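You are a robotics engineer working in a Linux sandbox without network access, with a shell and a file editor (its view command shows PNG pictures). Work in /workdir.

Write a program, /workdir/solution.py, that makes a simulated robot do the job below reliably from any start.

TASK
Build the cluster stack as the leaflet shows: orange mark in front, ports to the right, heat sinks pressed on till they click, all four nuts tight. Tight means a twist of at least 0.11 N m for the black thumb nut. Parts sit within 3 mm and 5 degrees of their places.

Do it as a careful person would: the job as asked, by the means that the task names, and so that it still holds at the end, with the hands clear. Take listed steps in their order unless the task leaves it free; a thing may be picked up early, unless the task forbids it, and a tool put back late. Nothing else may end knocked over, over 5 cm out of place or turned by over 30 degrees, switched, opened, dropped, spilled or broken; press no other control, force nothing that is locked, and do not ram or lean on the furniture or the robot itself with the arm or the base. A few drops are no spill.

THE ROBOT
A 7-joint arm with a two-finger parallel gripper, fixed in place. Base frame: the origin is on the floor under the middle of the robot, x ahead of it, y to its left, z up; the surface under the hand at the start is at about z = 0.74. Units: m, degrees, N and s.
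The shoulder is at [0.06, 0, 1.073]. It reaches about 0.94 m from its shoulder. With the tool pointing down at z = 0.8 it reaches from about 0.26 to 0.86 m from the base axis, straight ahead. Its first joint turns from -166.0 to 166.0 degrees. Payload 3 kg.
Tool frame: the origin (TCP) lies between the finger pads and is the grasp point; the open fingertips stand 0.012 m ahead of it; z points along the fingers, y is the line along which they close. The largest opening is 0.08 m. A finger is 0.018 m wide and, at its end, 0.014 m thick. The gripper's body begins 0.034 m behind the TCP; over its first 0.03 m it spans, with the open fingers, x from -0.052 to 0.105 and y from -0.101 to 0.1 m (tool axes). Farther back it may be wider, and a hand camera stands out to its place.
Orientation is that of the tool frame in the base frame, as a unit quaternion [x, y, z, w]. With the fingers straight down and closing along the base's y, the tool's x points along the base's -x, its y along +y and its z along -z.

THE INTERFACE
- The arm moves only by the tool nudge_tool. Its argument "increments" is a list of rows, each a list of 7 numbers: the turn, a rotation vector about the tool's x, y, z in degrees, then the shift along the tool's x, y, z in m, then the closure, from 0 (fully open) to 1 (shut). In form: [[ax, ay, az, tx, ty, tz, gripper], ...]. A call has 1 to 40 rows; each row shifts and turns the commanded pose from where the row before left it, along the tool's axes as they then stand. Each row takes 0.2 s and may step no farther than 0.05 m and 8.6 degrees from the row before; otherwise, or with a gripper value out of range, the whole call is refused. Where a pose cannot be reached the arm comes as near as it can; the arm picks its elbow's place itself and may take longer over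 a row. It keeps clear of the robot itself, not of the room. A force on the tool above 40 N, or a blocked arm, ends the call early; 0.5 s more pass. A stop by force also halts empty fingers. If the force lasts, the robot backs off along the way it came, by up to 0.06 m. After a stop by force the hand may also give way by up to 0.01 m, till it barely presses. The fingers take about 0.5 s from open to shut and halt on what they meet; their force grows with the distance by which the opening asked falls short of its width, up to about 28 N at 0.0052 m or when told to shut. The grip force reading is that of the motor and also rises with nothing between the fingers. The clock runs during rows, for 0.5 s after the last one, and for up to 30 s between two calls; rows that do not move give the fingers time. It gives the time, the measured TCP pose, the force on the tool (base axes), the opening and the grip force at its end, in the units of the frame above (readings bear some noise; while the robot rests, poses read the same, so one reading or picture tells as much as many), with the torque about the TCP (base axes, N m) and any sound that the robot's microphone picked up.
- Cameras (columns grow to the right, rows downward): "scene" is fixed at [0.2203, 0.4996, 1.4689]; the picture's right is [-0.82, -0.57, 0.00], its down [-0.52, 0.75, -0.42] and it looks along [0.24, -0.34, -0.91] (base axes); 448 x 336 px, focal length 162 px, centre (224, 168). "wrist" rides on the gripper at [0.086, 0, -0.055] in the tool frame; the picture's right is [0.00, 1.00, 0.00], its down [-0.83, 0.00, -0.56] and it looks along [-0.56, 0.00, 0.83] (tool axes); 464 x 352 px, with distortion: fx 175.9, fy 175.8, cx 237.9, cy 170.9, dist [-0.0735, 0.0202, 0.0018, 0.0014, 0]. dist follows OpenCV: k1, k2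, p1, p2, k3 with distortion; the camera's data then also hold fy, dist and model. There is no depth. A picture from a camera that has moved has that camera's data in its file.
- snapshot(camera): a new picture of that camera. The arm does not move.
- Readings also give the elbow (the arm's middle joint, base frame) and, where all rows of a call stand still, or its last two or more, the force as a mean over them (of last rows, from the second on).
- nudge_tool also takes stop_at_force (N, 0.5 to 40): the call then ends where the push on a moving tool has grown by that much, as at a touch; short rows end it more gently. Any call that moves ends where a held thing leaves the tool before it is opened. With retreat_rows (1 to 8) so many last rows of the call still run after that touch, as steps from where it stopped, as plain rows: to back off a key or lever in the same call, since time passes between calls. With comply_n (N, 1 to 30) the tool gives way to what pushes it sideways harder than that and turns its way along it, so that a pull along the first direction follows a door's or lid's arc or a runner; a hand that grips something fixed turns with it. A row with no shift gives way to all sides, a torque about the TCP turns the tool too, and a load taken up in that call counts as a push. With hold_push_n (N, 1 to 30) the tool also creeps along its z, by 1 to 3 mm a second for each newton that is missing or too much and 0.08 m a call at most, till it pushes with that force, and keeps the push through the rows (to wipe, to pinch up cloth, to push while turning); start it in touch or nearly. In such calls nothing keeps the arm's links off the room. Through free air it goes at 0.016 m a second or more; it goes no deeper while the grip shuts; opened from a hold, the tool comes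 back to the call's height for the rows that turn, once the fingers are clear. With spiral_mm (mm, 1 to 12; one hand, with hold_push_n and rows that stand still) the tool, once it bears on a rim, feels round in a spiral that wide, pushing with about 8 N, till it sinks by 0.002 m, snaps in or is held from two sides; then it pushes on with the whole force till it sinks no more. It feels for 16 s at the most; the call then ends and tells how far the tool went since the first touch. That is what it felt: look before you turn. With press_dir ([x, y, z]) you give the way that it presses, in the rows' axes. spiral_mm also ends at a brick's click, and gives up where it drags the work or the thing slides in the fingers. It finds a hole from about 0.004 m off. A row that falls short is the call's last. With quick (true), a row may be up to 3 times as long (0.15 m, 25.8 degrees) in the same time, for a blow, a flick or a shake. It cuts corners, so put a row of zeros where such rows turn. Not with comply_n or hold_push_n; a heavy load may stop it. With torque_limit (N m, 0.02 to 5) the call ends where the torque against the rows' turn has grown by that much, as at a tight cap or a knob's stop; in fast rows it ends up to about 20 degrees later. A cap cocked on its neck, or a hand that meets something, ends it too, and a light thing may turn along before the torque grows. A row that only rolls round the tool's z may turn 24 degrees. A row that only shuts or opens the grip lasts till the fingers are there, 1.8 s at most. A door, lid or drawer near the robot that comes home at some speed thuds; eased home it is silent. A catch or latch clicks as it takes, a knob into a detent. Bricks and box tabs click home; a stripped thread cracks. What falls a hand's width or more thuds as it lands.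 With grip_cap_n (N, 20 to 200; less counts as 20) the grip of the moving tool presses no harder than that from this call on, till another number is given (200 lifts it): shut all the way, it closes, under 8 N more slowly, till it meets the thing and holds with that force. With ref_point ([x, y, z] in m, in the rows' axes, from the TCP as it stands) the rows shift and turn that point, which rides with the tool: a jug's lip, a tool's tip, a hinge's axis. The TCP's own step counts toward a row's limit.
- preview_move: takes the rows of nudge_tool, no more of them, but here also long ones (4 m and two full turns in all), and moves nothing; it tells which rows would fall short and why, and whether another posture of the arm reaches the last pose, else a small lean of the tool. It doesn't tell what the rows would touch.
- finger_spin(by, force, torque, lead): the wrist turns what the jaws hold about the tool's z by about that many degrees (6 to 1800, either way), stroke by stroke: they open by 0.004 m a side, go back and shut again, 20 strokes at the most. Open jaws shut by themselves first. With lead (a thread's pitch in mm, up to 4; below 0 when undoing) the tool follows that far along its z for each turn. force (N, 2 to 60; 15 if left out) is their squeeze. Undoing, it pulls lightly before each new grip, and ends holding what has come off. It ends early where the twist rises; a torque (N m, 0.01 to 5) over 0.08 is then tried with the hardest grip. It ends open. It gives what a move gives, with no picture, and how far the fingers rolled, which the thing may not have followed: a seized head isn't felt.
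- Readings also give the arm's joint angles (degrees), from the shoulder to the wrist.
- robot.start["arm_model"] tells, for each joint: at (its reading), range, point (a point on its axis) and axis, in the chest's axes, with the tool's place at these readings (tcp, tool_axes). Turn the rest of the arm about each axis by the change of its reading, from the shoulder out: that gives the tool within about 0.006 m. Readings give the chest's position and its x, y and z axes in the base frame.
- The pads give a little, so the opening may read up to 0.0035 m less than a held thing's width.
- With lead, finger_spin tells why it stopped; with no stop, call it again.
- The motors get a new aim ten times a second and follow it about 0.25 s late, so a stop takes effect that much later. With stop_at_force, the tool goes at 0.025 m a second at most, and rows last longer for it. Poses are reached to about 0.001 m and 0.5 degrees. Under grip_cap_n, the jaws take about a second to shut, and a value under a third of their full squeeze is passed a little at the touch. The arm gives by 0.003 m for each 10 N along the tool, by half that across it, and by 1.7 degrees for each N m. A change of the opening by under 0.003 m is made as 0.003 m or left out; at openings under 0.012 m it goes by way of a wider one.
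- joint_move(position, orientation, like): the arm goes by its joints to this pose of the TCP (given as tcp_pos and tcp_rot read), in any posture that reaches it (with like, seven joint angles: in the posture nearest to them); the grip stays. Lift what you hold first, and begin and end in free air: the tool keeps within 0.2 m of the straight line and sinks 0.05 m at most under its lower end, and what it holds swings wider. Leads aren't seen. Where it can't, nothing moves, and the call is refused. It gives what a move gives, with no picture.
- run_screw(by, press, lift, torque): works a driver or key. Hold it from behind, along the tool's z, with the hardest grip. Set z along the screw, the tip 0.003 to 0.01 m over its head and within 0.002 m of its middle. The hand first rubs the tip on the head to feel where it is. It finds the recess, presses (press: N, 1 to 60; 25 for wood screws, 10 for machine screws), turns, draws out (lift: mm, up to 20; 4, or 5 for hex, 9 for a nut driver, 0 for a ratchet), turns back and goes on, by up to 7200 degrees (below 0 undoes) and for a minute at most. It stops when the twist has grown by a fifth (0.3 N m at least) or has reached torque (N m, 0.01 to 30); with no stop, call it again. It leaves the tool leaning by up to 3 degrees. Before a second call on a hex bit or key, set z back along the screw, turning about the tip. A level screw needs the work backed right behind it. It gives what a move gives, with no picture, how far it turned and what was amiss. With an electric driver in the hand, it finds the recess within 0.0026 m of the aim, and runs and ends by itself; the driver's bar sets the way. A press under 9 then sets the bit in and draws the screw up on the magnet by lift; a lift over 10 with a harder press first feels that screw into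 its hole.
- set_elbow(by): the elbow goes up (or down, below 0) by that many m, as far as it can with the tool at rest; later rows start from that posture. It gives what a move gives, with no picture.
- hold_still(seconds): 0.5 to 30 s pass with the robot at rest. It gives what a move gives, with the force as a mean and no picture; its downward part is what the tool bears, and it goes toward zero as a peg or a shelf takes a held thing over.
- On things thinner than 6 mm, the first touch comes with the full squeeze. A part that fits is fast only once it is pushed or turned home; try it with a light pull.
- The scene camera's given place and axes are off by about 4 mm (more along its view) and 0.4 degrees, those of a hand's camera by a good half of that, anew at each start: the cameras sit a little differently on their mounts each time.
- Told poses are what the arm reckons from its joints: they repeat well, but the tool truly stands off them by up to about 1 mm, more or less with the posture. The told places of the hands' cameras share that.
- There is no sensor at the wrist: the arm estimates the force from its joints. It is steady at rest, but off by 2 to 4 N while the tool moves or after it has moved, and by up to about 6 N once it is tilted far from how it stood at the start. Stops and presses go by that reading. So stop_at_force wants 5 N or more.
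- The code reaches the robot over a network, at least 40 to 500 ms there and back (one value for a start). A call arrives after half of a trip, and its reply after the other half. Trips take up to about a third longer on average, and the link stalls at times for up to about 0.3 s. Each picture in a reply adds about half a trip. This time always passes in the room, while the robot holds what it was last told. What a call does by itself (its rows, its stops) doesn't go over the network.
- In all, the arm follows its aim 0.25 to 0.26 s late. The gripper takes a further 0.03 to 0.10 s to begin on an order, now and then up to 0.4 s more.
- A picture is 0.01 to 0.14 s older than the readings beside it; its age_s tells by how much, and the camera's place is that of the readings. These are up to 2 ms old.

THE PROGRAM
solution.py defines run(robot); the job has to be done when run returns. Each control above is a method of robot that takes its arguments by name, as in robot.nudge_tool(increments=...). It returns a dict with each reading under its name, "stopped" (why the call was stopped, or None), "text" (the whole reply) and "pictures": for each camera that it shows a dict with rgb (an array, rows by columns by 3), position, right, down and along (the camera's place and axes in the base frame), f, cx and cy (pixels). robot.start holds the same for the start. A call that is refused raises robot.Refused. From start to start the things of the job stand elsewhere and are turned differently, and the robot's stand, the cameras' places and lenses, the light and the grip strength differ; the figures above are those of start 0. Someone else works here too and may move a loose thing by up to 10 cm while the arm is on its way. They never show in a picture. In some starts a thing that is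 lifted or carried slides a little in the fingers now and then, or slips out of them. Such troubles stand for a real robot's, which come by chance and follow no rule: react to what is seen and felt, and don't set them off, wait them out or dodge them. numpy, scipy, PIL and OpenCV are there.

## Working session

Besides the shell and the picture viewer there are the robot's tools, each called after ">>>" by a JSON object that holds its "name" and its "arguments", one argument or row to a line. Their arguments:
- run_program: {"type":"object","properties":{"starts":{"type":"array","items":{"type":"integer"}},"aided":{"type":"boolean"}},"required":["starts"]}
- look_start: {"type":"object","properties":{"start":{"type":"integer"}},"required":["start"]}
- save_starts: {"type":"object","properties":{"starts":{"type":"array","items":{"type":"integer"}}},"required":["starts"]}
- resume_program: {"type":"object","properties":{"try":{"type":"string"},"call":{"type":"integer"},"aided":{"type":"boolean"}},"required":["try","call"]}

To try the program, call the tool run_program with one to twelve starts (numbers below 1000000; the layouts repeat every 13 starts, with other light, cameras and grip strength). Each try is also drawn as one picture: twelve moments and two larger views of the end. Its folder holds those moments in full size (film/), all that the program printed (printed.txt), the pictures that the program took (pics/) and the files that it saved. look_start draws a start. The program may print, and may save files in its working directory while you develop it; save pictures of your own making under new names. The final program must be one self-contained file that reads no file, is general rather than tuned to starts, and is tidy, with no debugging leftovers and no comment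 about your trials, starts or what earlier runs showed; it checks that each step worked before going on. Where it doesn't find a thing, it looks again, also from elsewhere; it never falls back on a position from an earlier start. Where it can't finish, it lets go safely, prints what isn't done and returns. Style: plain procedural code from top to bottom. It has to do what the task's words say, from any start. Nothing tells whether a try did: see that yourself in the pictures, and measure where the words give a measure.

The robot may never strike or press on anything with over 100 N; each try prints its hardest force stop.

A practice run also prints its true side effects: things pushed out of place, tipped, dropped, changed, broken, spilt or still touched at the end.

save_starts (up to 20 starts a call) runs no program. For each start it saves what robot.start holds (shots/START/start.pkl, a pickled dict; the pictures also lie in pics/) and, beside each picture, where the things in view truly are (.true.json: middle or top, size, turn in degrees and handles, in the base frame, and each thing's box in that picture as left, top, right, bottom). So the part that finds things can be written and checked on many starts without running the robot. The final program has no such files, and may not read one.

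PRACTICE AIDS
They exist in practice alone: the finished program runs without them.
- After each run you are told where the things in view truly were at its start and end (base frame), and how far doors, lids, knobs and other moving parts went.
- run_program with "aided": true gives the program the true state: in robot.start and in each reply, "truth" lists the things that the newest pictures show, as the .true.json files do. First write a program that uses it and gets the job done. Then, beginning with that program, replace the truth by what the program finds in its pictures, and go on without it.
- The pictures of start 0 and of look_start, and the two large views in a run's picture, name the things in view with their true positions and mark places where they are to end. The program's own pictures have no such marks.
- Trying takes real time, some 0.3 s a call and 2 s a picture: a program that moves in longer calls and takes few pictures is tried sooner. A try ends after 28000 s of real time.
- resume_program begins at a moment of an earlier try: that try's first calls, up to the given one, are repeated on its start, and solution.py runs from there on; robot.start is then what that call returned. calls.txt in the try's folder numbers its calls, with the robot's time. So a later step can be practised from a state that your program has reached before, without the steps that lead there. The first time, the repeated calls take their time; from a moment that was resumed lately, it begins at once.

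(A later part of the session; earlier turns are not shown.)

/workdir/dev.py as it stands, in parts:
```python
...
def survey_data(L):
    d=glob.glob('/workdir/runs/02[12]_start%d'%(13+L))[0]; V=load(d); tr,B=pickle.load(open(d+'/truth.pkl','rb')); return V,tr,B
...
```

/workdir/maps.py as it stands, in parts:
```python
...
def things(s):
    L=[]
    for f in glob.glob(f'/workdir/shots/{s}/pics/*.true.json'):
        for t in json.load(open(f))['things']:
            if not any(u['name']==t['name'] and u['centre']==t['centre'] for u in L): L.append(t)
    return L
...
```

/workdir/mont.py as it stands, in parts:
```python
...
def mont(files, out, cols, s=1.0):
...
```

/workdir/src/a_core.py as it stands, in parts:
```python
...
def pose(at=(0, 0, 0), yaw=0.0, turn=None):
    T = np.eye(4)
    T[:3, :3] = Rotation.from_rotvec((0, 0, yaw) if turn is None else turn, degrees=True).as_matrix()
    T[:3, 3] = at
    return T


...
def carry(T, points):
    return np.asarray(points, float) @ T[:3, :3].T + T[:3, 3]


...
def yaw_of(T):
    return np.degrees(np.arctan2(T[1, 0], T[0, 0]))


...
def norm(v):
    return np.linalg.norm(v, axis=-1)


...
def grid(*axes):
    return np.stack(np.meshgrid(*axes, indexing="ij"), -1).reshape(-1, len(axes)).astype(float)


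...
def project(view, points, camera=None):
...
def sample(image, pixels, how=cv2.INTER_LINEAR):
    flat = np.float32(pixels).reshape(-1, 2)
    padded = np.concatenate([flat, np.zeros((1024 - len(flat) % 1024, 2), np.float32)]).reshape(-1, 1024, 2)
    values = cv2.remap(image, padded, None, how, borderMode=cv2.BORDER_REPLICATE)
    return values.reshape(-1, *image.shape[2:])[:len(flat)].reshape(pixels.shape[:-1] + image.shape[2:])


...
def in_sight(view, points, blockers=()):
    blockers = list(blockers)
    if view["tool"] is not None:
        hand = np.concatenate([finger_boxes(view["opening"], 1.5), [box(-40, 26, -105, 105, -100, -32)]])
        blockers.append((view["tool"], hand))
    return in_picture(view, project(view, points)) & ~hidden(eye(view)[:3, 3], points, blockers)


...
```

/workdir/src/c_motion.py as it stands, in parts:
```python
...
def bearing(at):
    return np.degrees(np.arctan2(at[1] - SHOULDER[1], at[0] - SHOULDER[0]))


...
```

```bash
cd /workdir; cat body.py lib15.py body14.py maps.py mont.py build.sh; nproc; free -g; python3 -c "import cv2,scipy,numpy,sys;print(cv2.__version__,scipy.__version__,numpy.__version__,sys.version)"
```

```text
def run(robot):
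    try: trial(Spy(robot))
    finally: dump()
def trial(robot):
    begin(robot); look('start'); ALLT={}
    def keep():
        for t in TRUTH['now']: ALLT[(t['name'],tuple(t['centre']))]=t
        LOG[-1]['truth']=TRUTH['now']
    keep()
    def at(b,r,z): return np.array([60+r*np.cos(np.radians(b)),r*np.sin(np.radians(b)),z])
    def tp(b,r,z,t,y=0): return tool_pose(at(b,r,z),b+y,t*np.array([-np.sin(np.radians(b+y)),np.cos(np.radians(b+y)),0]))
    for b in (-35,0,35,70):
        move(tp(b,460,1030,0)); look('far'); keep()
    B=true_pose('base',np.zeros(2),list(ALLT.values())); b0=bearing(B[:3,3]); r0=norm(B[:2,3]-[60,0])
    move(tp(b0,r0-40,980,10)); look('over'); keep(); B=calib(B); rise(930)
    for r,t,bs in ((r0-60,20,(-28,-14,0,14,28)),(r0+50,10,(24,12,0,-12,-24))):
        for b in bs:
            move(tp(b0+b,r,930,t)); look('mid'); keep()
    pickle.dump((list(ALLT.values()),B),open('truth.pkl','wb'))
    move(tp(b0,420,1100,0))
def run(robot):
    try: trial(Spy(robot))
    finally: dump()
def best(cands,opening,pts):
    sc=[min(clearance(T,opening,pts),8)+min(reach_left(T),20)-abs(tool_angles(T)[0]-bearing(T[:3,3])-20)/200 for T in cands]
    T=cands[int(np.argmax(sc))]; print('   grasp clear %.1f reach %.0f'%(clearance(T,opening,pts),reach_left(T))); return T
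def grab(grasp,opening):
    travel(shifted(grasp,[0,0,45])); move(shifted(grasp,[0,0,25]),opening=opening); settle(shifted(grasp,[0,0,25]),0.5,3)
    down_to(grasp[2,3],2,7); look('before'); follow([S['aim']],opening=0); say('closed'); look('closed')
def held(kind,H,free,ref=None):
    v=look('held'+kind); F,s=fit_edges([v],MODELS[kind],S['tool']@H,free)
    print('   held',kind,showT(inv(S['tool']@H)@F),'%.2f'%s, '' if ref is None else showT(inv(ref)@F)); return inv(S['tool'])@F
def meas(t,free):
    c=t['pose'][:3,3]+[0,0,10]; a=bearing(c); V=[]; rise(880)
    for y,tl,d in((0,0,190),(70,0,190),(-70,0,190)):
        move(facing(c,a+y,tl,d)); V.append(look(t['kind']))
    T=true_pose(t['kind'],c); F,s=fit_edges(V,MODELS[t['kind']],T,free,reaches=(4,3,2,1.5,1.5))
    print(t['kind'],'true',showT(T),'fit',showT(F),'%.2f'%s); t['pose']=F; return F
def board(t,B,z):
    G=meas(t,[3,3,2,2,2,3]); kind=t['kind']
    grasp=best([g for g in (upright(G@pose([37.5,0,PCB+4.5+12]),yaw) for yaw in (90,-90)) if reach_left(B@inv(G)@g)>0],30,obstacles(t))
    grab(grasp,30); H=inv(S['tool'])@G; rise(800); H=held(kind,H,[2,2,2,3,3,3])
    goal=B@pose([0,0,ROD_TIP+4])@inv(H)
    travel(shifted(goal,[0,0,15])); move(goal); settle(goal,0.3)
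    down_to(S['tool'][2,3]-(ROD_TIP+4-z),1.5,7); say('seat')
    follow([S['aim']],opening=28); rise(880); t['pose']=B@pose([0,0,z])
def sink(t,B,z):
    G=meas(t,[3,3,2,0,0,3])
    grasp=best([upright(G@pose([0,0,5+12]),y) for y in (0,90,180,270)],36,obstacles(t))
    grab(grasp,36); H=inv(S['tool'])@G; rise(800); H=held('sink',H,[2,2,1,0,0,2])
    goal=best([B@pose([*CHIP[:2],z+3.2],y)@inv(H) for y in (0,90,180,270)],33,obstacles(t))
    travel(shifted(goal,[0,0,8])); settle(shifted(goal,[0,0,8]),0.4)
    down_to(goal[2,3]-3,1,7); A=S['aim']
    for k in range(14):
        follow([shifted(S['aim'],[0,0,-1.5])],rest=2)
        if 'heard' in S['reply'] or S['reply']['ft_force'][2]>26: break
    say('press'); follow([A]); follow([S['aim']],opening=33); rise(880); t['pose']=B@pose([*CHIP[:2],z+2])
def spacer(t,B,rod,z,off=(0,0)):
    G=pose(meas(t,[3,3,2,0,0,0])[:3,3])
    grasp=best([upright(G@pose([0,0,SPACER-9+12]),y) for y in range(0,360,10)],22,obstacles(t))
    grab(grasp,22); H=inv(S['tool'])@G; rise(800); held('spacer',H,[2,2,1,0,0,0])
    goal=best([B@pose([*rod,z+6],y)@inv(H) for y in range(0,360,10)],18,obstacles(t)); goal=shifted(goal,[*off,ROD_TIP+4-z-6])
    travel(shifted(goal,[0,0,10])); move(goal); settle(goal,0.25)
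    ok=down_to(S['tool'][2,3]-(ROD_TIP+4-z)+6,1.5,7); say('seat',off); held('spacer',H,[2,2,2,0,0,0],B)
    if not ok:
        goal=shifted(goal,[-off[0],-off[1],0]); rise(goal[2,3]); move(goal); settle(goal,0.25); ok=down_to(S['tool'][2,3]-(ROD_TIP+4-z)+6,1.5,7); say('seat2')
    follow([S['aim']],opening=18); rise(880); t['pose']=B@pose([*rod,z])
def rebase(B):
    c=B[:3,3]+[0,0,30]; a=bearing(c); V=[]; rise(880)
    for y in (-70,20,110): move(facing(c,a+y,0,180)); V.append(look('base'))
    bl=[(t['pose'],MODELS[t['kind']]['boxes']) for t in S['things'][1:]]
    F,s=fit_edges(V,MODELS['base'],B,[3,3,0,0,0,3],bl,reaches=(6,4,3,2,1.5)); print('base',showT(F),'%.2f'%s); S['things'][0]['pose']=F; return F
def resume(robot,run):
    begin(robot); S.update(pickle.load(open('/workdir/runs/%s/state.pkl'%run,'rb'))); S['table']=740; S['closure']=1-S['opening']/80; look()
def run(robot):
    try: trial(Spy(robot))
    finally: dump()
def best(cands,opening,pts):
    sc=[min(clearance(T,opening,pts),8)+min(reach_left(T),20)-abs(tool_angles(T)[0]-bearing(T[:3,3])-20)/200 for T in cands]
    T=cands[int(np.argmax(sc))]; print('   grasp clear %.1f reach %.0f'%(clearance(T,opening,pts),reach_left(T))); return T
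def grab(grasp,opening):
    travel(shifted(grasp,[0,0,45])); move(shifted(grasp,[0,0,25]),opening=opening); settle(shifted(grasp,[0,0,25]),0.5,3)
    down_to(grasp[2,3],2,7); look('before'); follow([S['aim']],opening=0); say('closed'); look('closed')
def held(kind,H,free,ref=None):
    v=look('held'+kind); F,s=fit_edges([v],MODELS[kind],S['tool']@H,free)
    print('   held',kind,showT(inv(S['tool']@H)@F),'%.2f'%s, '' if ref is None else showT(inv(ref)@F)); return inv(S['tool'])@F
def meas(t,free):
    c=t['pose'][:3,3]+[0,0,10]; a=bearing(c); V=[]; rise(880)
    for y,tl,d in((0,0,190),(70,0,190),(-70,0,190)):
        move(facing(c,a+y,tl,d)); V.append(look(t['kind']))
    T=true_pose(t['kind'],c); F,s=fit_edges(V,MODELS[t['kind']],T,free,reaches=(4,3,2,1.5,1.5))
    print(t['kind'],'true',showT(T),'fit',showT(F),'%.2f'%s); t['pose']=F; return F
def board(t,B,z):
    G=meas(t,[3,3,2,2,2,3]); kind=t['kind']
    grasp=best([g for g in (upright(G@pose([37.5,0,PCB+4.5+12]),yaw) for yaw in (90,-90)) if reach_left(B@inv(G)@g)>0],30,obstacles(t))
    grab(grasp,30); H=inv(S['tool'])@G; rise(800); H=held(kind,H,[2,2,2,3,3,3])
    goal=B@pose([0,0,ROD_TIP+4])@inv(H)
    travel(shifted(goal,[0,0,15])); move(goal); settle(goal,0.3)
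    down_to(S['tool'][2,3]-(ROD_TIP+4-z),1.5,7); say('seat')
    follow([S['aim']],opening=28); rise(880); t['pose']=B@pose([0,0,z])
def sink(t,B,z):
    G=meas(t,[3,3,2,0,0,3])
    grasp=best([upright(G@pose([0,0,5+12]),y) for y in (0,90,180,270)],36,obstacles(t))
    grab(grasp,36); H=inv(S['tool'])@G; rise(800); H=held('sink',H,[2,2,1,0,0,2])
    goal=best([B@pose([*CHIP[:2],z+3.2],y)@inv(H) for y in (0,90,180,270)],33,obstacles(t))
    travel(shifted(goal,[0,0,8])); settle(shifted(goal,[0,0,8]),0.4)
    down_to(goal[2,3]-3,1,7); A=S['aim']
    for k in range(14):
        follow([shifted(S['aim'],[0,0,-1.5])],rest=2)
        if 'heard' in S['reply'] or S['reply']['ft_force'][2]>26: break
    say('press'); follow([A]); follow([S['aim']],opening=33); rise(880); t['pose']=B@pose([*CHIP[:2],z+2])
def spacer(t,B,rod,z,off=(0,0)):
    G=pose(meas(t,[3,3,2,0,0,0])[:3,3])
    grasp=best([upright(G@pose([0,0,SPACER-9+12]),y) for y in range(0,360,10)],22,obstacles(t))
    grab(grasp,22); H=inv(S['tool'])@G; rise(800); held('spacer',H,[2,2,1,0,0,0])
    goal=best([B@pose([*rod,z+6],y)@inv(H) for y in range(0,360,10)],18,obstacles(t)); goal=shifted(goal,[*off,ROD_TIP+4-z-6])
    travel(shifted(goal,[0,0,10])); move(goal); settle(goal,0.25)
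    ok=down_to(S['tool'][2,3]-(ROD_TIP+4-z)+6,1.5,7); say('seat',off); held('spacer',H,[2,2,2,0,0,0],B)
    if not ok:
        goal=shifted(goal,[-off[0],-off[1],0]); rise(goal[2,3]); move(goal); settle(goal,0.25); ok=down_to(S['tool'][2,3]-(ROD_TIP+4-z)+6,1.5,7); say('seat2')
    follow([S['aim']],opening=18); rise(880); t['pose']=B@pose([*rod,z])
def rebase(B):
    c=B[:3,3]+[0,0,30]; a=bearing(c); V=[]; rise(880)
    for y in (-70,20,110): move(facing(c,a+y,0,180)); V.append(look('base'))
    bl=[(t['pose'],MODELS[t['kind']]['boxes']) for t in S['things'][1:]]
    F,s=fit_edges(V,MODELS['base'],B,[3,3,0,0,0,3],bl,reaches=(6,4,3,2,1.5)); print('base',showT(F),'%.2f'%s); S['things'][0]['pose']=F; return F
def trial(robot):
    begin(robot); look(); S['table']=740
    st=robot.start['truth']; S['things']=[{'kind':k,'pose':true_pose(k,np.array(t['centre'])*1000,st)} for k in NAMES for t in st if t['name']==NAMES[k]]
    S['things']+=[{'kind':'nut','pose':pose(p)} for p in ((657,132,740),(582,102,740))]
    P=lambda kind:[t for t in S['things'] if t['kind']==kind]
    B=P('base')[0]['pose']
    move(tool_pose([B[0,3],B[1,3],950],bearing(B[:3,3])))
    B=calib(B)
    N=pose(B[:3,3]+[25,50,0],-45-90+90-0)@pose(yaw=-35)
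    g=best([upright(B@pose([x,0,60]),y) for x in (-39,39) for y in (0,180)],62,obstacles(P('base')[0]))
    travel(shifted(g,[0,0,45])); move(shifted(g,[0,0,40]),opening=62); down_to(g[2,3],2,7); follow([S['aim']],opening=0,rest=3); say('rods'); H=inv(g)@B
    move(shifted(S['aim'],[0,0,15]),step=3,rest=4); say('lift'); print(S['reply']['mean force'],S['reply']['ft_torque']); held('base',H,[3,3,3,5,5,5])
    move(shifted(N@inv(H),[0,0,15]),step=8); held('base',H,[3,3,3,5,5,5]); down_to(g[2,3],1.5,7); say('down'); follow([S['aim']],opening=62); rise(880)
    B=rebase(N)
    board(P('green')[0],B,22); sink(P('sink')[1],B,22)
    sp=P('spacer')
    for k in range(4): spacer(sp[k],B,RODS[k],23.6,[(0,0),(1,0),(0,1.4),(-1.8,0)][k]); B=rebase(B)
    board(P('blue')[0],B,45.6); sink(P('sink')[0],B,45.6)
    for k in range(4): spacer(sp[k+4],B,RODS[k],47.2,[(0,-2.2),(2.6,0),(0,0),(0,0)][k]); B=rebase(B)
    pickle.dump({k:S[k] for k in ('things','lens_shift','mounts')},open('state.pkl','wb'))
import json,glob,cv2,numpy as np,mont
def things(s):
    L=[]
    for f in glob.glob(f'/workdir/shots/{s}/pics/*.true.json'):
        for t in json.load(open(f))['things']:
            if not any(u['name']==t['name'] and u['centre']==t['centre'] for u in L): L.append(t)
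    return L
COL={'cluster base':(90,90,90),'green node board':(0,160,0),'blue node board':(200,60,0),'vented cover':(0,140,255),'white spacer':(255,255,255),'clip-on heat sink':(200,200,0),'black thumb nut':(0,0,0)}
if __name__=='__main__':
  ims=[]
  for s in range(13):
    im=np.full((420,480,3),(150,180,200),np.uint8); k=0.42
    P=lambda x,y:(int(330-y*k*1000+60),int(410-x*k*1000))
    cv2.circle(im,P(.06,0),int(800*k),(0,0,200),1); cv2.circle(im,P(0,0),4,(0,0,0),-1)
    L=things(s)
    for t in sorted(L,key=lambda t:-t['size'][0]):
        c=np.array(t['centre'][:2]);a=np.radians(t['yaw']);R=np.array([[np.cos(a),-np.sin(a)],[np.sin(a),np.cos(a)]])
        pts=[P(*(c+R@(np.array(q)*t['size'][:2])/2)) for q in((1,1),(1,-1),(-1,-1),(-1,1))]
        cv2.fillPoly(im,[np.int32(pts)],COL.get(t['name'],(255,0,255)))
        if t['name']=='cluster base': cv2.circle(im,P(*(c+R@[0,-.04])),4,(0,140,255),-1)
        if 'board' in t['name']: cv2.circle(im,P(*(c+R@[.037,0])),4,(220,220,220),-1)
        if t['tilt']>1: cv2.putText(im,str(int(t['tilt'])),P(*c),0,.4,(0,0,255),1)
    cv2.putText(im,'n=%d'%len(L),(30,14),0,.5,(0,0,0),1)
    ims.append(im)
  mont.mont(ims,'v/maps.png',4,1)
import sys, cv2, numpy as np
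def mont(files, out, cols, s=1.0):
    ims=[cv2.imread(f) if isinstance(f,str) else f for f in files]
    ims=[cv2.resize(i,None,fx=s,fy=s,interpolation=cv2.INTER_CUBIC) for i in ims]
    h=max(i.shape[0] for i in ims); w=max(i.shape[1] for i in ims)
    rows=(len(ims)+cols-1)//cols
    M=np.zeros((rows*h,cols*w,3),np.uint8)
    for k,i in enumerate(ims):
        r,c=divmod(k,cols); M[r*h:r*h+i.shape[0],c*w:c*w+i.shape[1]]=i
        cv2.putText(M,str(k),(c*w+3,r*h+14),0,0.5,(0,255,255),1)
    cv2.imwrite(out,M)
if __name__=='__main__':
    mont(sys.argv[4:],sys.argv[1],int(sys.argv[2]),float(sys.argv[3]))
cd /workdir; cat src/*.py devrun.py body.py > solution.py; python3 -m py_compile solution.py
2
               total        used        free      shared  buff/cache   available
Mem:               3           0           3           0           0           3
Swap:              0           0           0
4.12.0 1.16.1 2.3.5 3.13.15 (main, Aug  5 2026, 12:25:43) [GCC 15.3.0]
```

```bash
cd /workdir; cat > q.py <<'E'
from dev import *
import maps
for L in range(13):
    V,tr,B=survey_data(L)
    T={}
    for t in maps.things(L)+tr: T[(t['name'],round(t['centre'][0]*200),round(t['centre'][1]*200))]=t
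    print(L,len(V),[ (n,sum(1 for k in T if k[0]==n)) for n in sorted({k[0] for k in T})] if L==0 else len(T), 'base r %.0f b %.0f yaw %.0f'%(norm(B[:2,3]-[60,0]),bearing(B[:3,3]),yaw_of(B)))
print(tr[0]); print([v['tag'] for v in V])
E
python3 q.py; python3 maps.py
```

```text
0 23 [('battery charger', 1), ('black thumb nut', 4), ('blue node board', 1), ('board rest', 1), ('charger lid', 1), ('clip-on heat sink', 2), ('cluster base', 1), ('green node board', 1), ('green rechargeable battery', 1), ('grey tray', 1), ('kitchen scale', 1), ('kitchen scale tare button', 1), ('tablet computer', 1), ('usb stick', 1), ('vented cover', 1), ('weighing tray', 1), ('white rechargeable battery', 1), ('white spacer', 8)] base r 513 b 56 yaw 120
1 23 31 base r 648 b 56 yaw 131
2 23 30 base r 581 b 58 yaw -133
3 23 22 base r 667 b 1 yaw 79
4 23 19 base r 612 b 10 yaw -100
5 23 22 base r 669 b 25 yaw 38
6 23 20 base r 528 b 50 yaw 151
7 23 22 base r 464 b 40 yaw 132
8 23 22 base r 527 b 35 yaw -33
9 23 31 base r 637 b 54 yaw -115
10 23 20 base r 516 b 53 yaw 107
11 23 29 base r 654 b 58 yaw -46
12 23 30 base r 630 b 50 yaw -63
{'name': 'cluster base', 'centre': [0.462, 0.484, 0.781], 'size': [0.13, 0.092, 0.082], 'yaw': -63.0, 'tilt': 0, 'foot_top_z': [0.74, 0.822]}
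['start', 'far', 'far', 'far', 'far', 'over', 'cal', 'cal', 'cal', 'cal', 'cal', 'cal', 'cal', 'mid', 'mid', 'mid', 'mid', 'mid', 'mid', 'mid', 'mid', 'mid', 'mid']
```

View /workdir/v/maps.png

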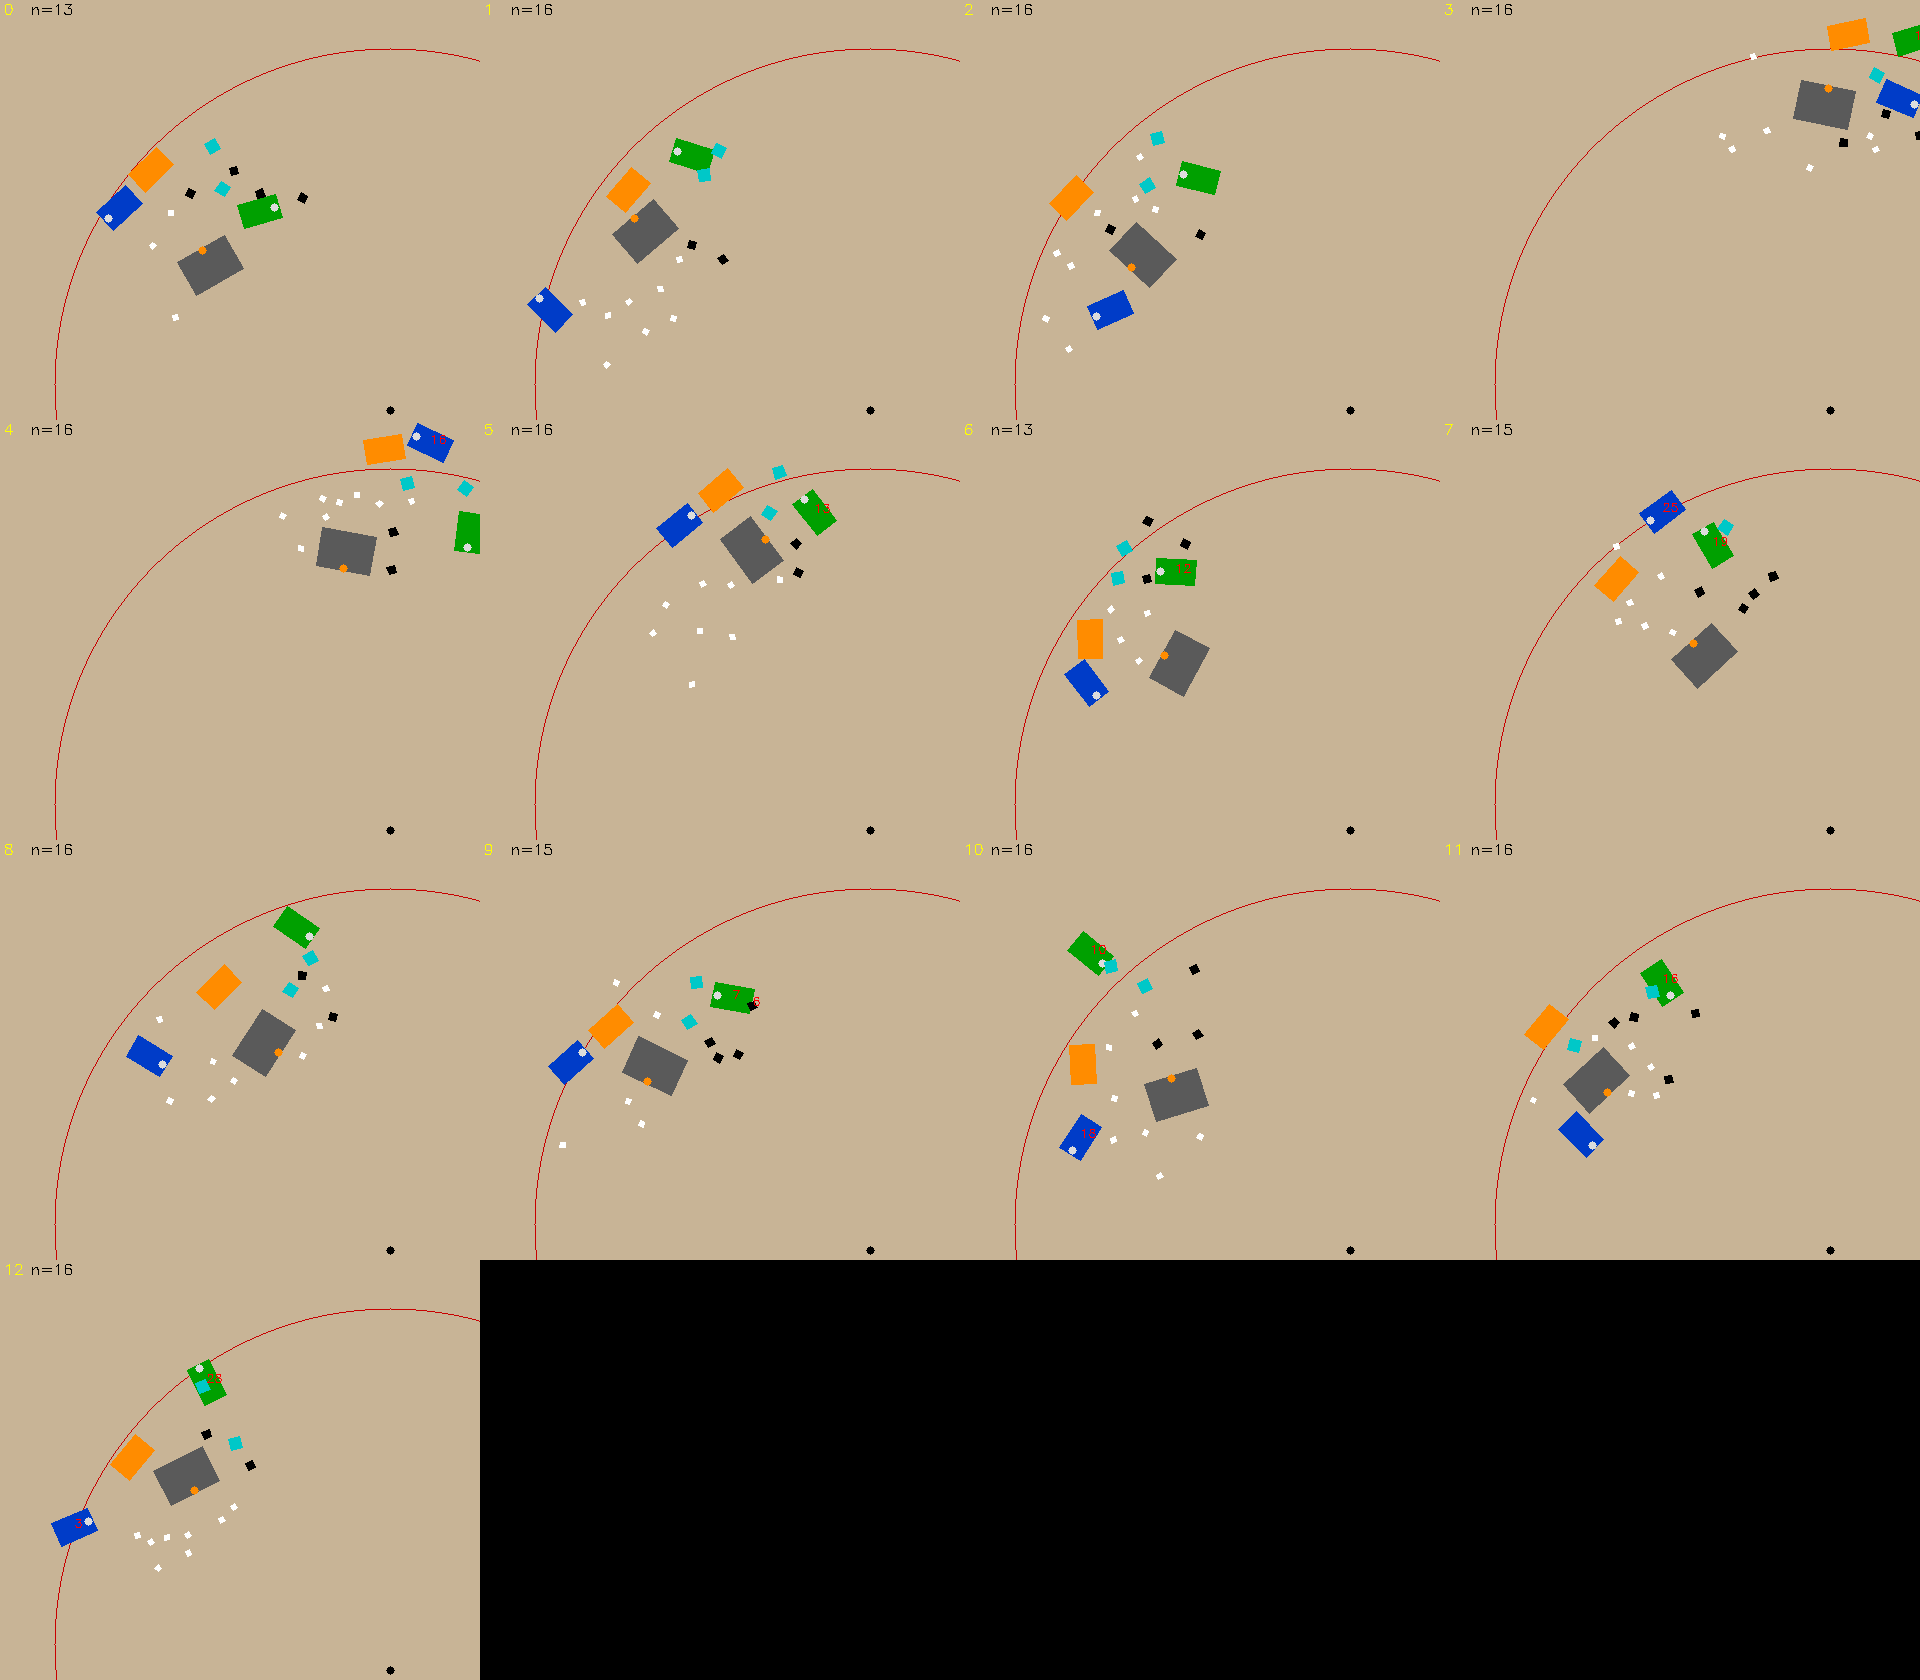

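```bash
cd /workdir; cat > q.py <<'E'
from dev import *
def mosaic(V,T,z,w,h,s):
    g=grid(np.arange(h/2,-h/2,-1/s),np.arange(-w/2,w/2,1/s))[:,::-1]
    P=carry(T,np.c_[g,np.full(len(g),z)]); A=[]
    for v in V:
        im=sample(v['rgb'],project(v,P)); ok=in_sight(v,P)
        im[~ok]=np.nan; A.append(im)
    return np.nan_to_num(np.nanmedian(A,0)).reshape(int(h*s),int(w*s),3)
ims=[]
for L in (1,4,7,10):
    V,tr,B=survey_data(L); b=bearing(B[:3,3])
    T=pose([60+660*np.cos(np.radians(b)),660*np.sin(np.radians(b)),740],b-90)
    M=mosaic([v for v in V if v['tag']=='mid'],T,15,900,600,1)
    ims.append(np.uint8(M[:,:,::-1]))
mont.mont(ims,'v/a.png',2,1)
E
python3 q.py 2>/dev/null
```

```text
(no output)
```

View /workdir/v/a.png

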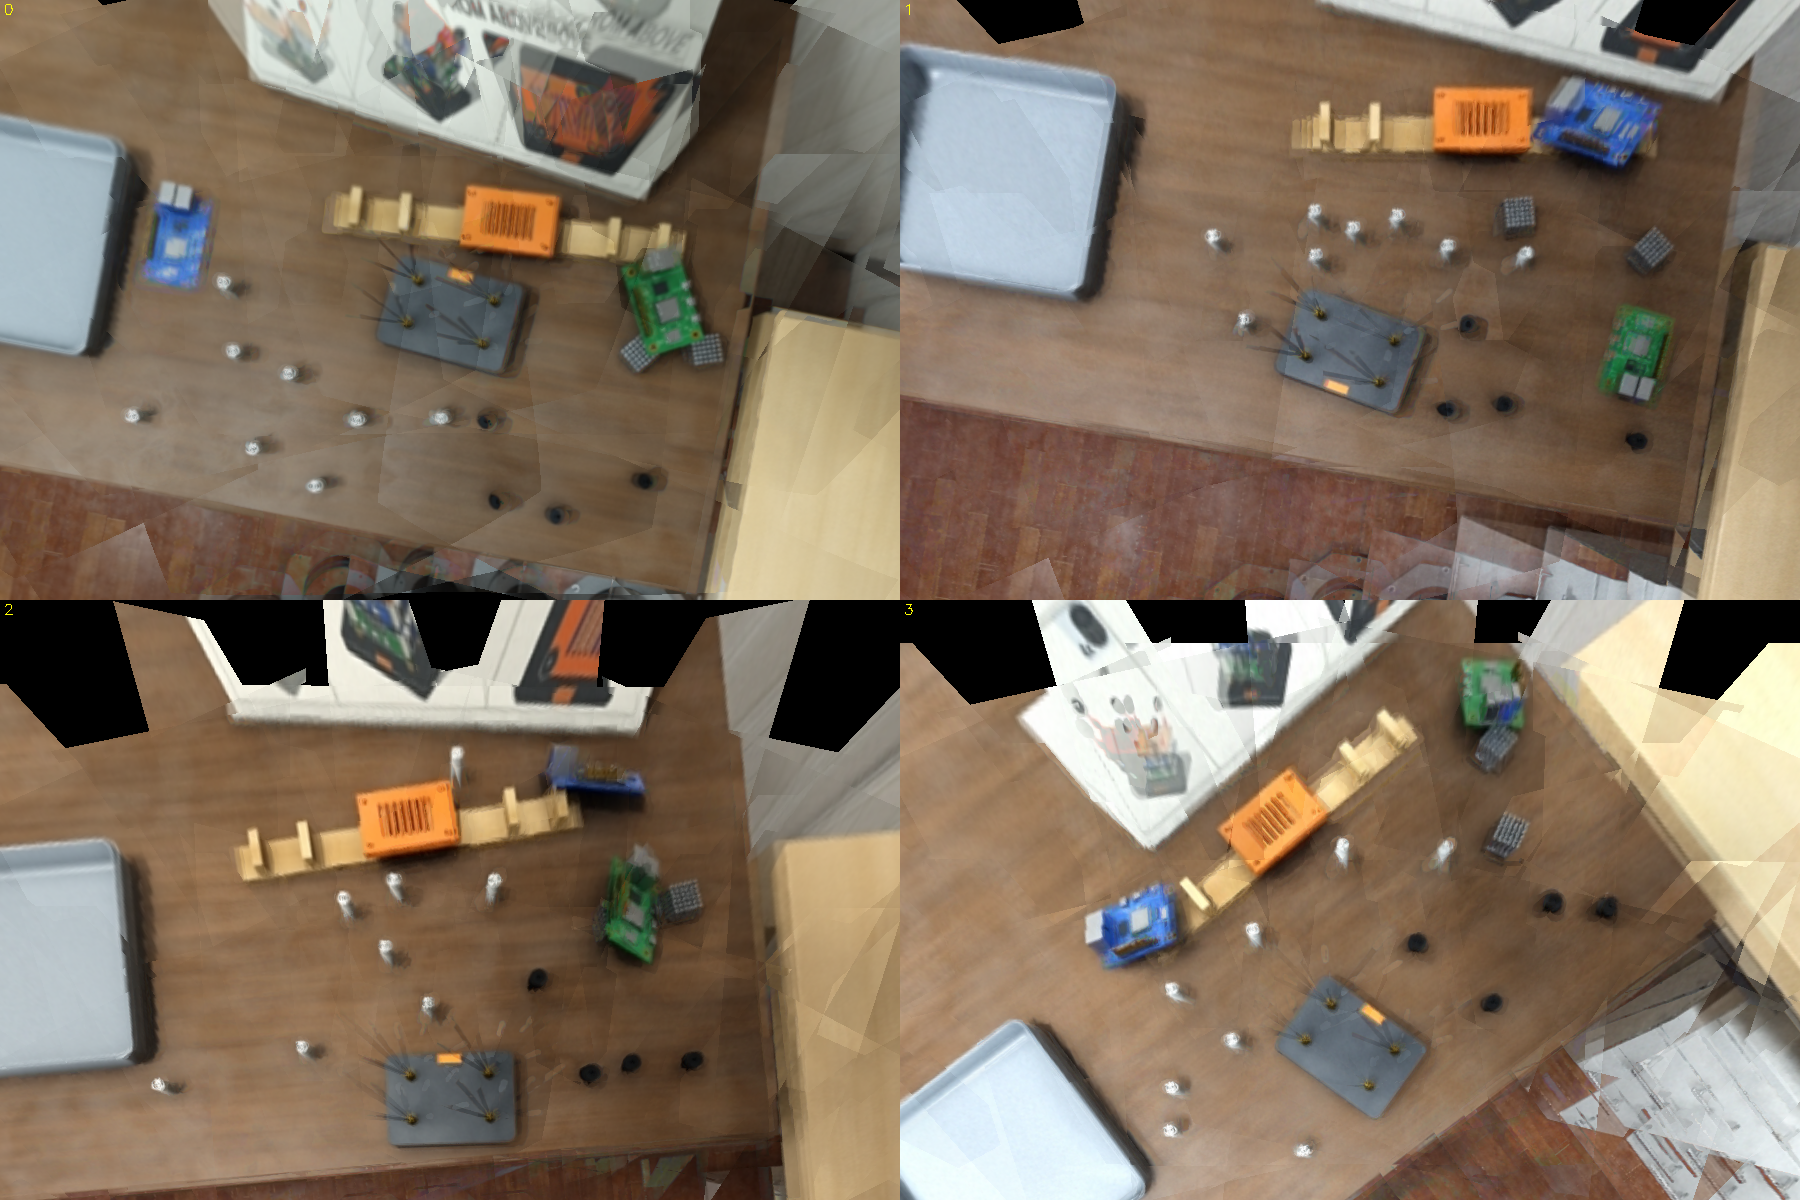

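```bash
cd /workdir; ls runs/020*; ls runs | tr '\n' ' '; tail -30 runs/020*/printed.txt | cut -c1-220
```

```text
calls.txt
film
film.png
pics
printed.txt
solution.py
views.pkl
002_start1 003_start0 004_start13 005_start2 006_start0 007_start0 008_start0 009_start8 010_start8 011_start8 012_start8 013_start8 014_start8 015_start8 016_start8 017_start8 018_start8 019_start8 020_start8 021_start13 021_start14 021_start15 021_start16 021_start17 021_start18 021_start19 021_start20 021_start21 021_start22 021_start23 021_start24 022_start25 base [493.62 299.04 739.76] yaw -34.80 turn [0. 0.] 0.81
grip | tool [494.  299.1 816.5] F [-0.4, -2.3, -1.1] w 0.0573 29.1 False {}
turned | tool [494.1 299.1 816.6] F [0.2, -1.4, -2.7] w 0.0573 28.9 False {}
   held base [ 0.13  0.76 -0.  ] yaw 0.96 turn [0. 0.] 0.47 
slid | tool [466.2 356.  816.3] F [6.5, -6.6, -1.5] w 0.0573 28.5 False {}
   held base [-0.14  0.77 -0.  ] yaw 0.51 turn [0. 0.] 0.42 
```

View /workdir/runs/020_start8/film.png

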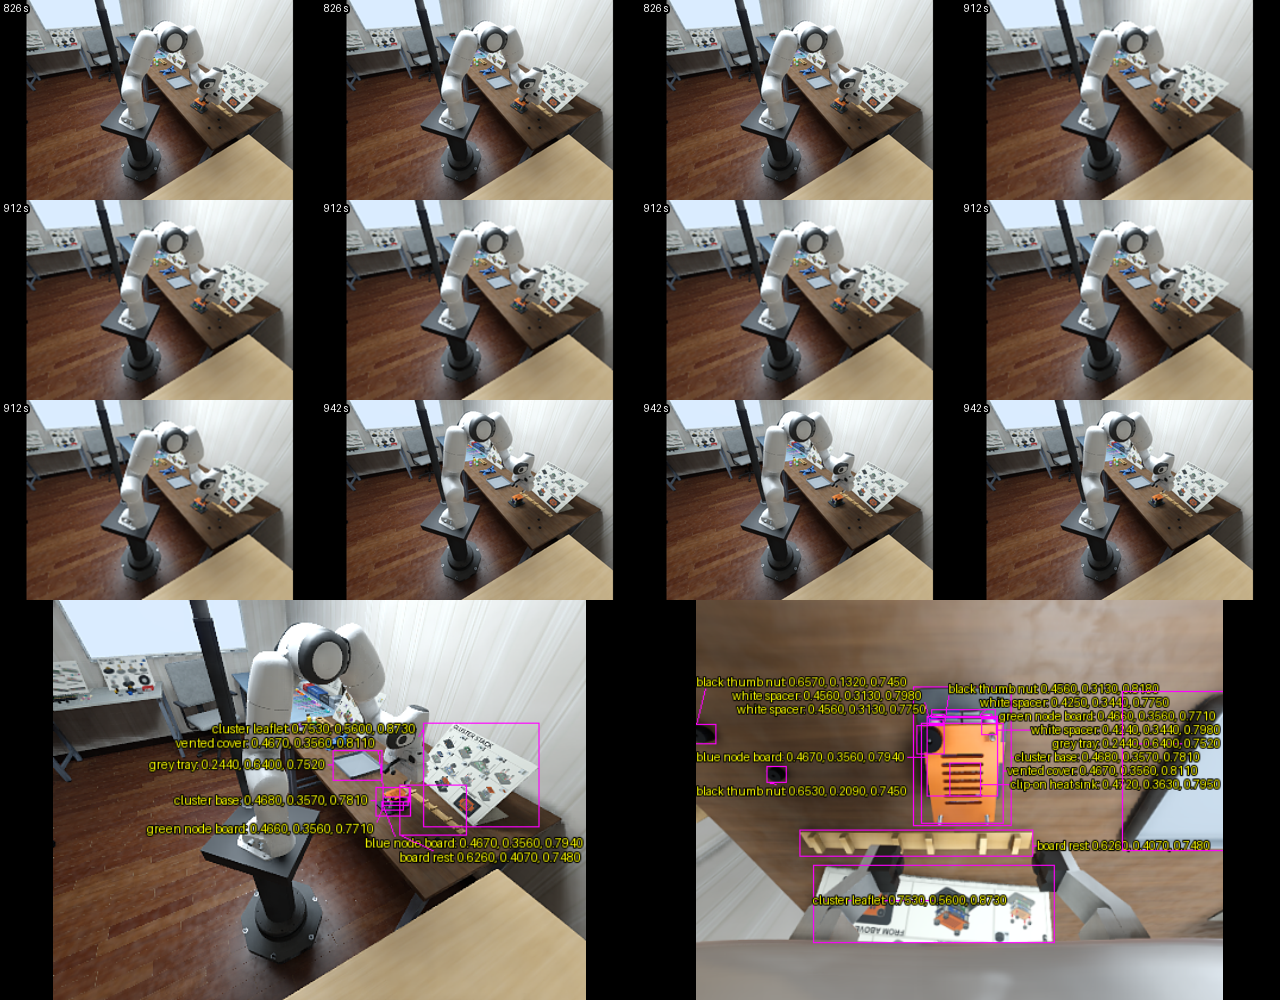

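```bash
cd /workdir; cat >> dev.py <<'E'
NAMES={'base':'cluster base','green':'green node board','blue':'blue node board','cover':'vented cover','spacer':'white spacer','sink':'clip-on heat sink','nut':'black thumb nut'}
def truths(L):
    import maps
    V,tr,B=survey_data(L); out=[]
    for t in tr+maps.things(L):
        if not any(u['name']==t['name'] and norm(np.array(u['centre'])-t['centre'])<.006 for u in out): out.append(t)
    return out
def tposes(tr,kind):
    return [pose([t['centre'][0]*1000,t['centre'][1]*1000,t['foot_top_z'][0]*1000],t['yaw']) for t in tr if t['name']==NAMES.get(kind,kind)]
E
cat > q.py <<'E'
from dev import *
pts={'base':[(0,0,12),(20,10,12),(-20,-10,12),(55,0,12)],'mark':[(0,-40,12)],'cover':[(35,0,4),(-35,0,4),(0,24,4)],'spacer':[(4,0,22),(-4,0,22),(0,4,22)],'nut':[(6,0,11),(-6,0,11),(0,6,11)],'sink':[(0,0,15),(5,5,15),(3,-7,15),(-7,2,15)],'green':[(14,-12,2),(-25,14,2),(15,12,2)],'blue':[(14,-12,2),(-25,14,2),(15,12,2)],'wood':[(0,70,0),(0,-70,0),(90,0,0),(-90,0,0)],'board rest':[(100,0,5),(-100,0,5),(-60,0,5),(60,0,5)]}
print(list(pts))
for L in range(13):
    V,tr,B=survey_data(L); tr=truths(L); row=''
    for k,p in pts.items():
        Ts=tposes([t for t in tr if t['tilt']<4],'base' if k in('mark','wood') else k); C=[]
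        for v in V:
            if v['tag']!='mid': continue
            for T in Ts:
                P=carry(T,p); ok=in_sight(v,P); C+=list(sample(v['rgb'],project(v,P))[ok])
        row+='%3d,%3d,%3d|'%tuple(np.median(C,0)) if C else ' '*11+'|'
    print(row, [int(np.mean(v['rgb'])) for v in V if v['tag']=='mid'][::3])
for L in range(13): print([(t['size'],t['tilt'],t['foot_top_z']) for t in truths(L) if 'leaf' in t['name']],end='')
E
python3 q.py
```

```text
['base', 'mark', 'cover', 'spacer', 'nut', 'sink', 'green', 'blue', 'wood', 'board rest']Traceback (most recent call last):
  File "/workdir/q.py", line 7, in <module>
    Ts=tposes([t for t in tr if t['tilt']<4],'base' if k in('mark','wood') else k); C=[]
                                ~^^^^^^^^
KeyError: 'tilt'
```

```bash
cd /workdir; sed -i "s/if t\['tilt'\]<4/if t.get('tilt',0)<4/; s/t\['tilt'\],t\['foot_top_z'\]/t.get('tilt'),t['foot_top_z']/" q.py; python3 q.py
```

```text
['base', 'mark', 'cover', 'spacer', 'nut', 'sink', 'green', 'blue', 'wood', 'board rest']
 92, 93, 98|229,143, 54|239,137, 57|234,223,214| 19, 18, 17| 73, 74, 75| 43,115, 68| 60, 82,125|124, 94, 72|173,131, 94| [106, 83, 92, 111]
 68, 77, 82|197,147, 83|224,142, 59|216,217,216| 34, 37, 33| 80, 90, 85| 40,109, 61| 60,112,194| 91, 74, 59|172,151, 98| [144, 97, 113, 143]
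 89, 93, 98|235,160, 98|247,151, 75|190,179,170| 51, 47, 39| 96, 95, 94| 43,120, 64| 85,116,182|111, 84, 62|207,161,110| [138, 85, 108, 138]
 72, 77, 87|225,148, 68|221,123, 49|223,223,224| 16, 17, 19| 68, 70, 74|           | 32, 67,148|101, 78, 60|153,123, 84| [119, 99, 103, 114]
 91, 99,107|251,200,121|250,148, 61|226,226,223| 29, 30, 30| 75, 81, 85| 39,100, 60|           |122, 99, 79|           | [140, 99, 112, 128]
 56, 62, 71|217,138, 65|214,126, 47|201,200,202| 16, 18, 19| 69, 72, 76|           | 37, 75,152| 92, 71, 54|119, 92, 97| [101, 92, 92, 107]
 85, 95,109|241,162, 93|235,144, 67|229,227,224| 33, 31, 29| 95,101,105|           | 67,120,184|128,105, 86|173,124,108| [110, 133, 138, 131]
 91, 97,101|253,176, 76|247,157, 67|228,225,216| 20, 19, 17| 59, 68, 59|           |           |120, 92, 67|205,162,100| [113, 99, 102, 125]
 77, 87, 90|248,178, 84|246,148, 65|212,218,212| 20, 19, 19| 79, 85, 84| 41,101, 67| 79,123,202|109, 88, 66|185,150, 84| [112, 106, 113, 113]
 89, 95, 95|254,187, 98|253,155, 65|237,233,223| 35, 38, 39| 89, 92, 88|           | 61,108,189|122, 94, 68|175,144,102| [126, 93, 107, 131]
 97,108,119|253,199, 99|252,164, 75|239,239,238| 37, 34, 34| 81, 85, 89|           |           |150,120, 91|229,175,123| [119, 158, 150, 151]
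 90, 95, 98|251,192,115|249,152, 70|218,212,204| 27, 27, 26| 83, 95, 86|           |102,138,194|112, 87, 68|188,154, 93| [134, 97, 110, 125]
 75, 90,103|238,181,106|236,153, 74|217,224,227| 19, 23, 25| 66, 94, 83|           | 68,127,218|106, 89, 75|184,158,119| [126, 104, 122, 135]
[][([0.42, 0.193, 0.265], 0, [0.74, 1.005])][][([0.42, 0.193, 0.265], 0, [0.74, 1.005])][][([0.42, 0.193, 0.265], 0, [0.74, 1.005])][][][([0.42, 0.193, 0.265], 0, [0.74, 1.005])][([0.42, 0.193, 0.265], 0, [0.74, 1.005])][][][([0.42, 0.193, 0.265], 0, [0.74, 1.005])]
```

```bash
cd /workdir; cat > q.py <<'E'
from dev import *
for L in range(13):
    tr=truths(L)
    print(L,{k:len(tposes(tr,k)) for k in('sink','spacer','nut')},[(t['name'].split()[0] if 'board' in t['name'] else t['name'].split()[-1],t.get('tilt'),[round(1000*z-740) for z in t['foot_top_z']]) for t in tr if t['name'] in NAMES.values() and t['name']!=NAMES['cover'] and (t.get('tilt',0)>0 or t['foot_top_z'][0]>.7405)])
E
python3 q.py
```

```text
0 {'sink': 2, 'spacer': 8, 'nut': 4} [('blue', 0, [16, 33])]
1 {'sink': 2, 'spacer': 8, 'nut': 4} [('green', 1, [15, 33])]
2 {'sink': 2, 'spacer': 8, 'nut': 4} []
3 {'sink': 2, 'spacer': 8, 'nut': 4} [('green', 18, [0, 34])]
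4 {'sink': 2, 'spacer': 8, 'nut': 3} [('blue', 16, [5, 51])]
5 {'sink': 2, 'spacer': 8, 'nut': 4} [('green', 13, [0, 29]), ('blue', 0, [16, 33]), ('nut', 13, [-1, 14])]
6 {'sink': 2, 'spacer': 8, 'nut': 4} [('green', 12, [0, 36]), ('blue', 0, [16, 33]), ('nut', 12, [-1, 14])]
7 {'sink': 2, 'spacer': 8, 'nut': 4} [('green', 19, [0, 46]), ('blue', 25, [0, 40])]
8 {'sink': 2, 'spacer': 8, 'nut': 4} []
9 {'sink': 2, 'spacer': 8, 'nut': 4} [('green', 7, [0, 28]), ('blue', 0, [16, 33]), ('nut', 6, [-1, 13])]
10 {'sink': 2, 'spacer': 8, 'nut': 4} [('green', 10, [0, 34]), ('blue', 18, [-1, 44])]
11 {'sink': 2, 'spacer': 8, 'nut': 4} [('green', 16, [0, 40])]
12 {'sink': 2, 'spacer': 8, 'nut': 4} [('green', 28, [-1, 60]), ('blue', 3, [0, 23])]
```

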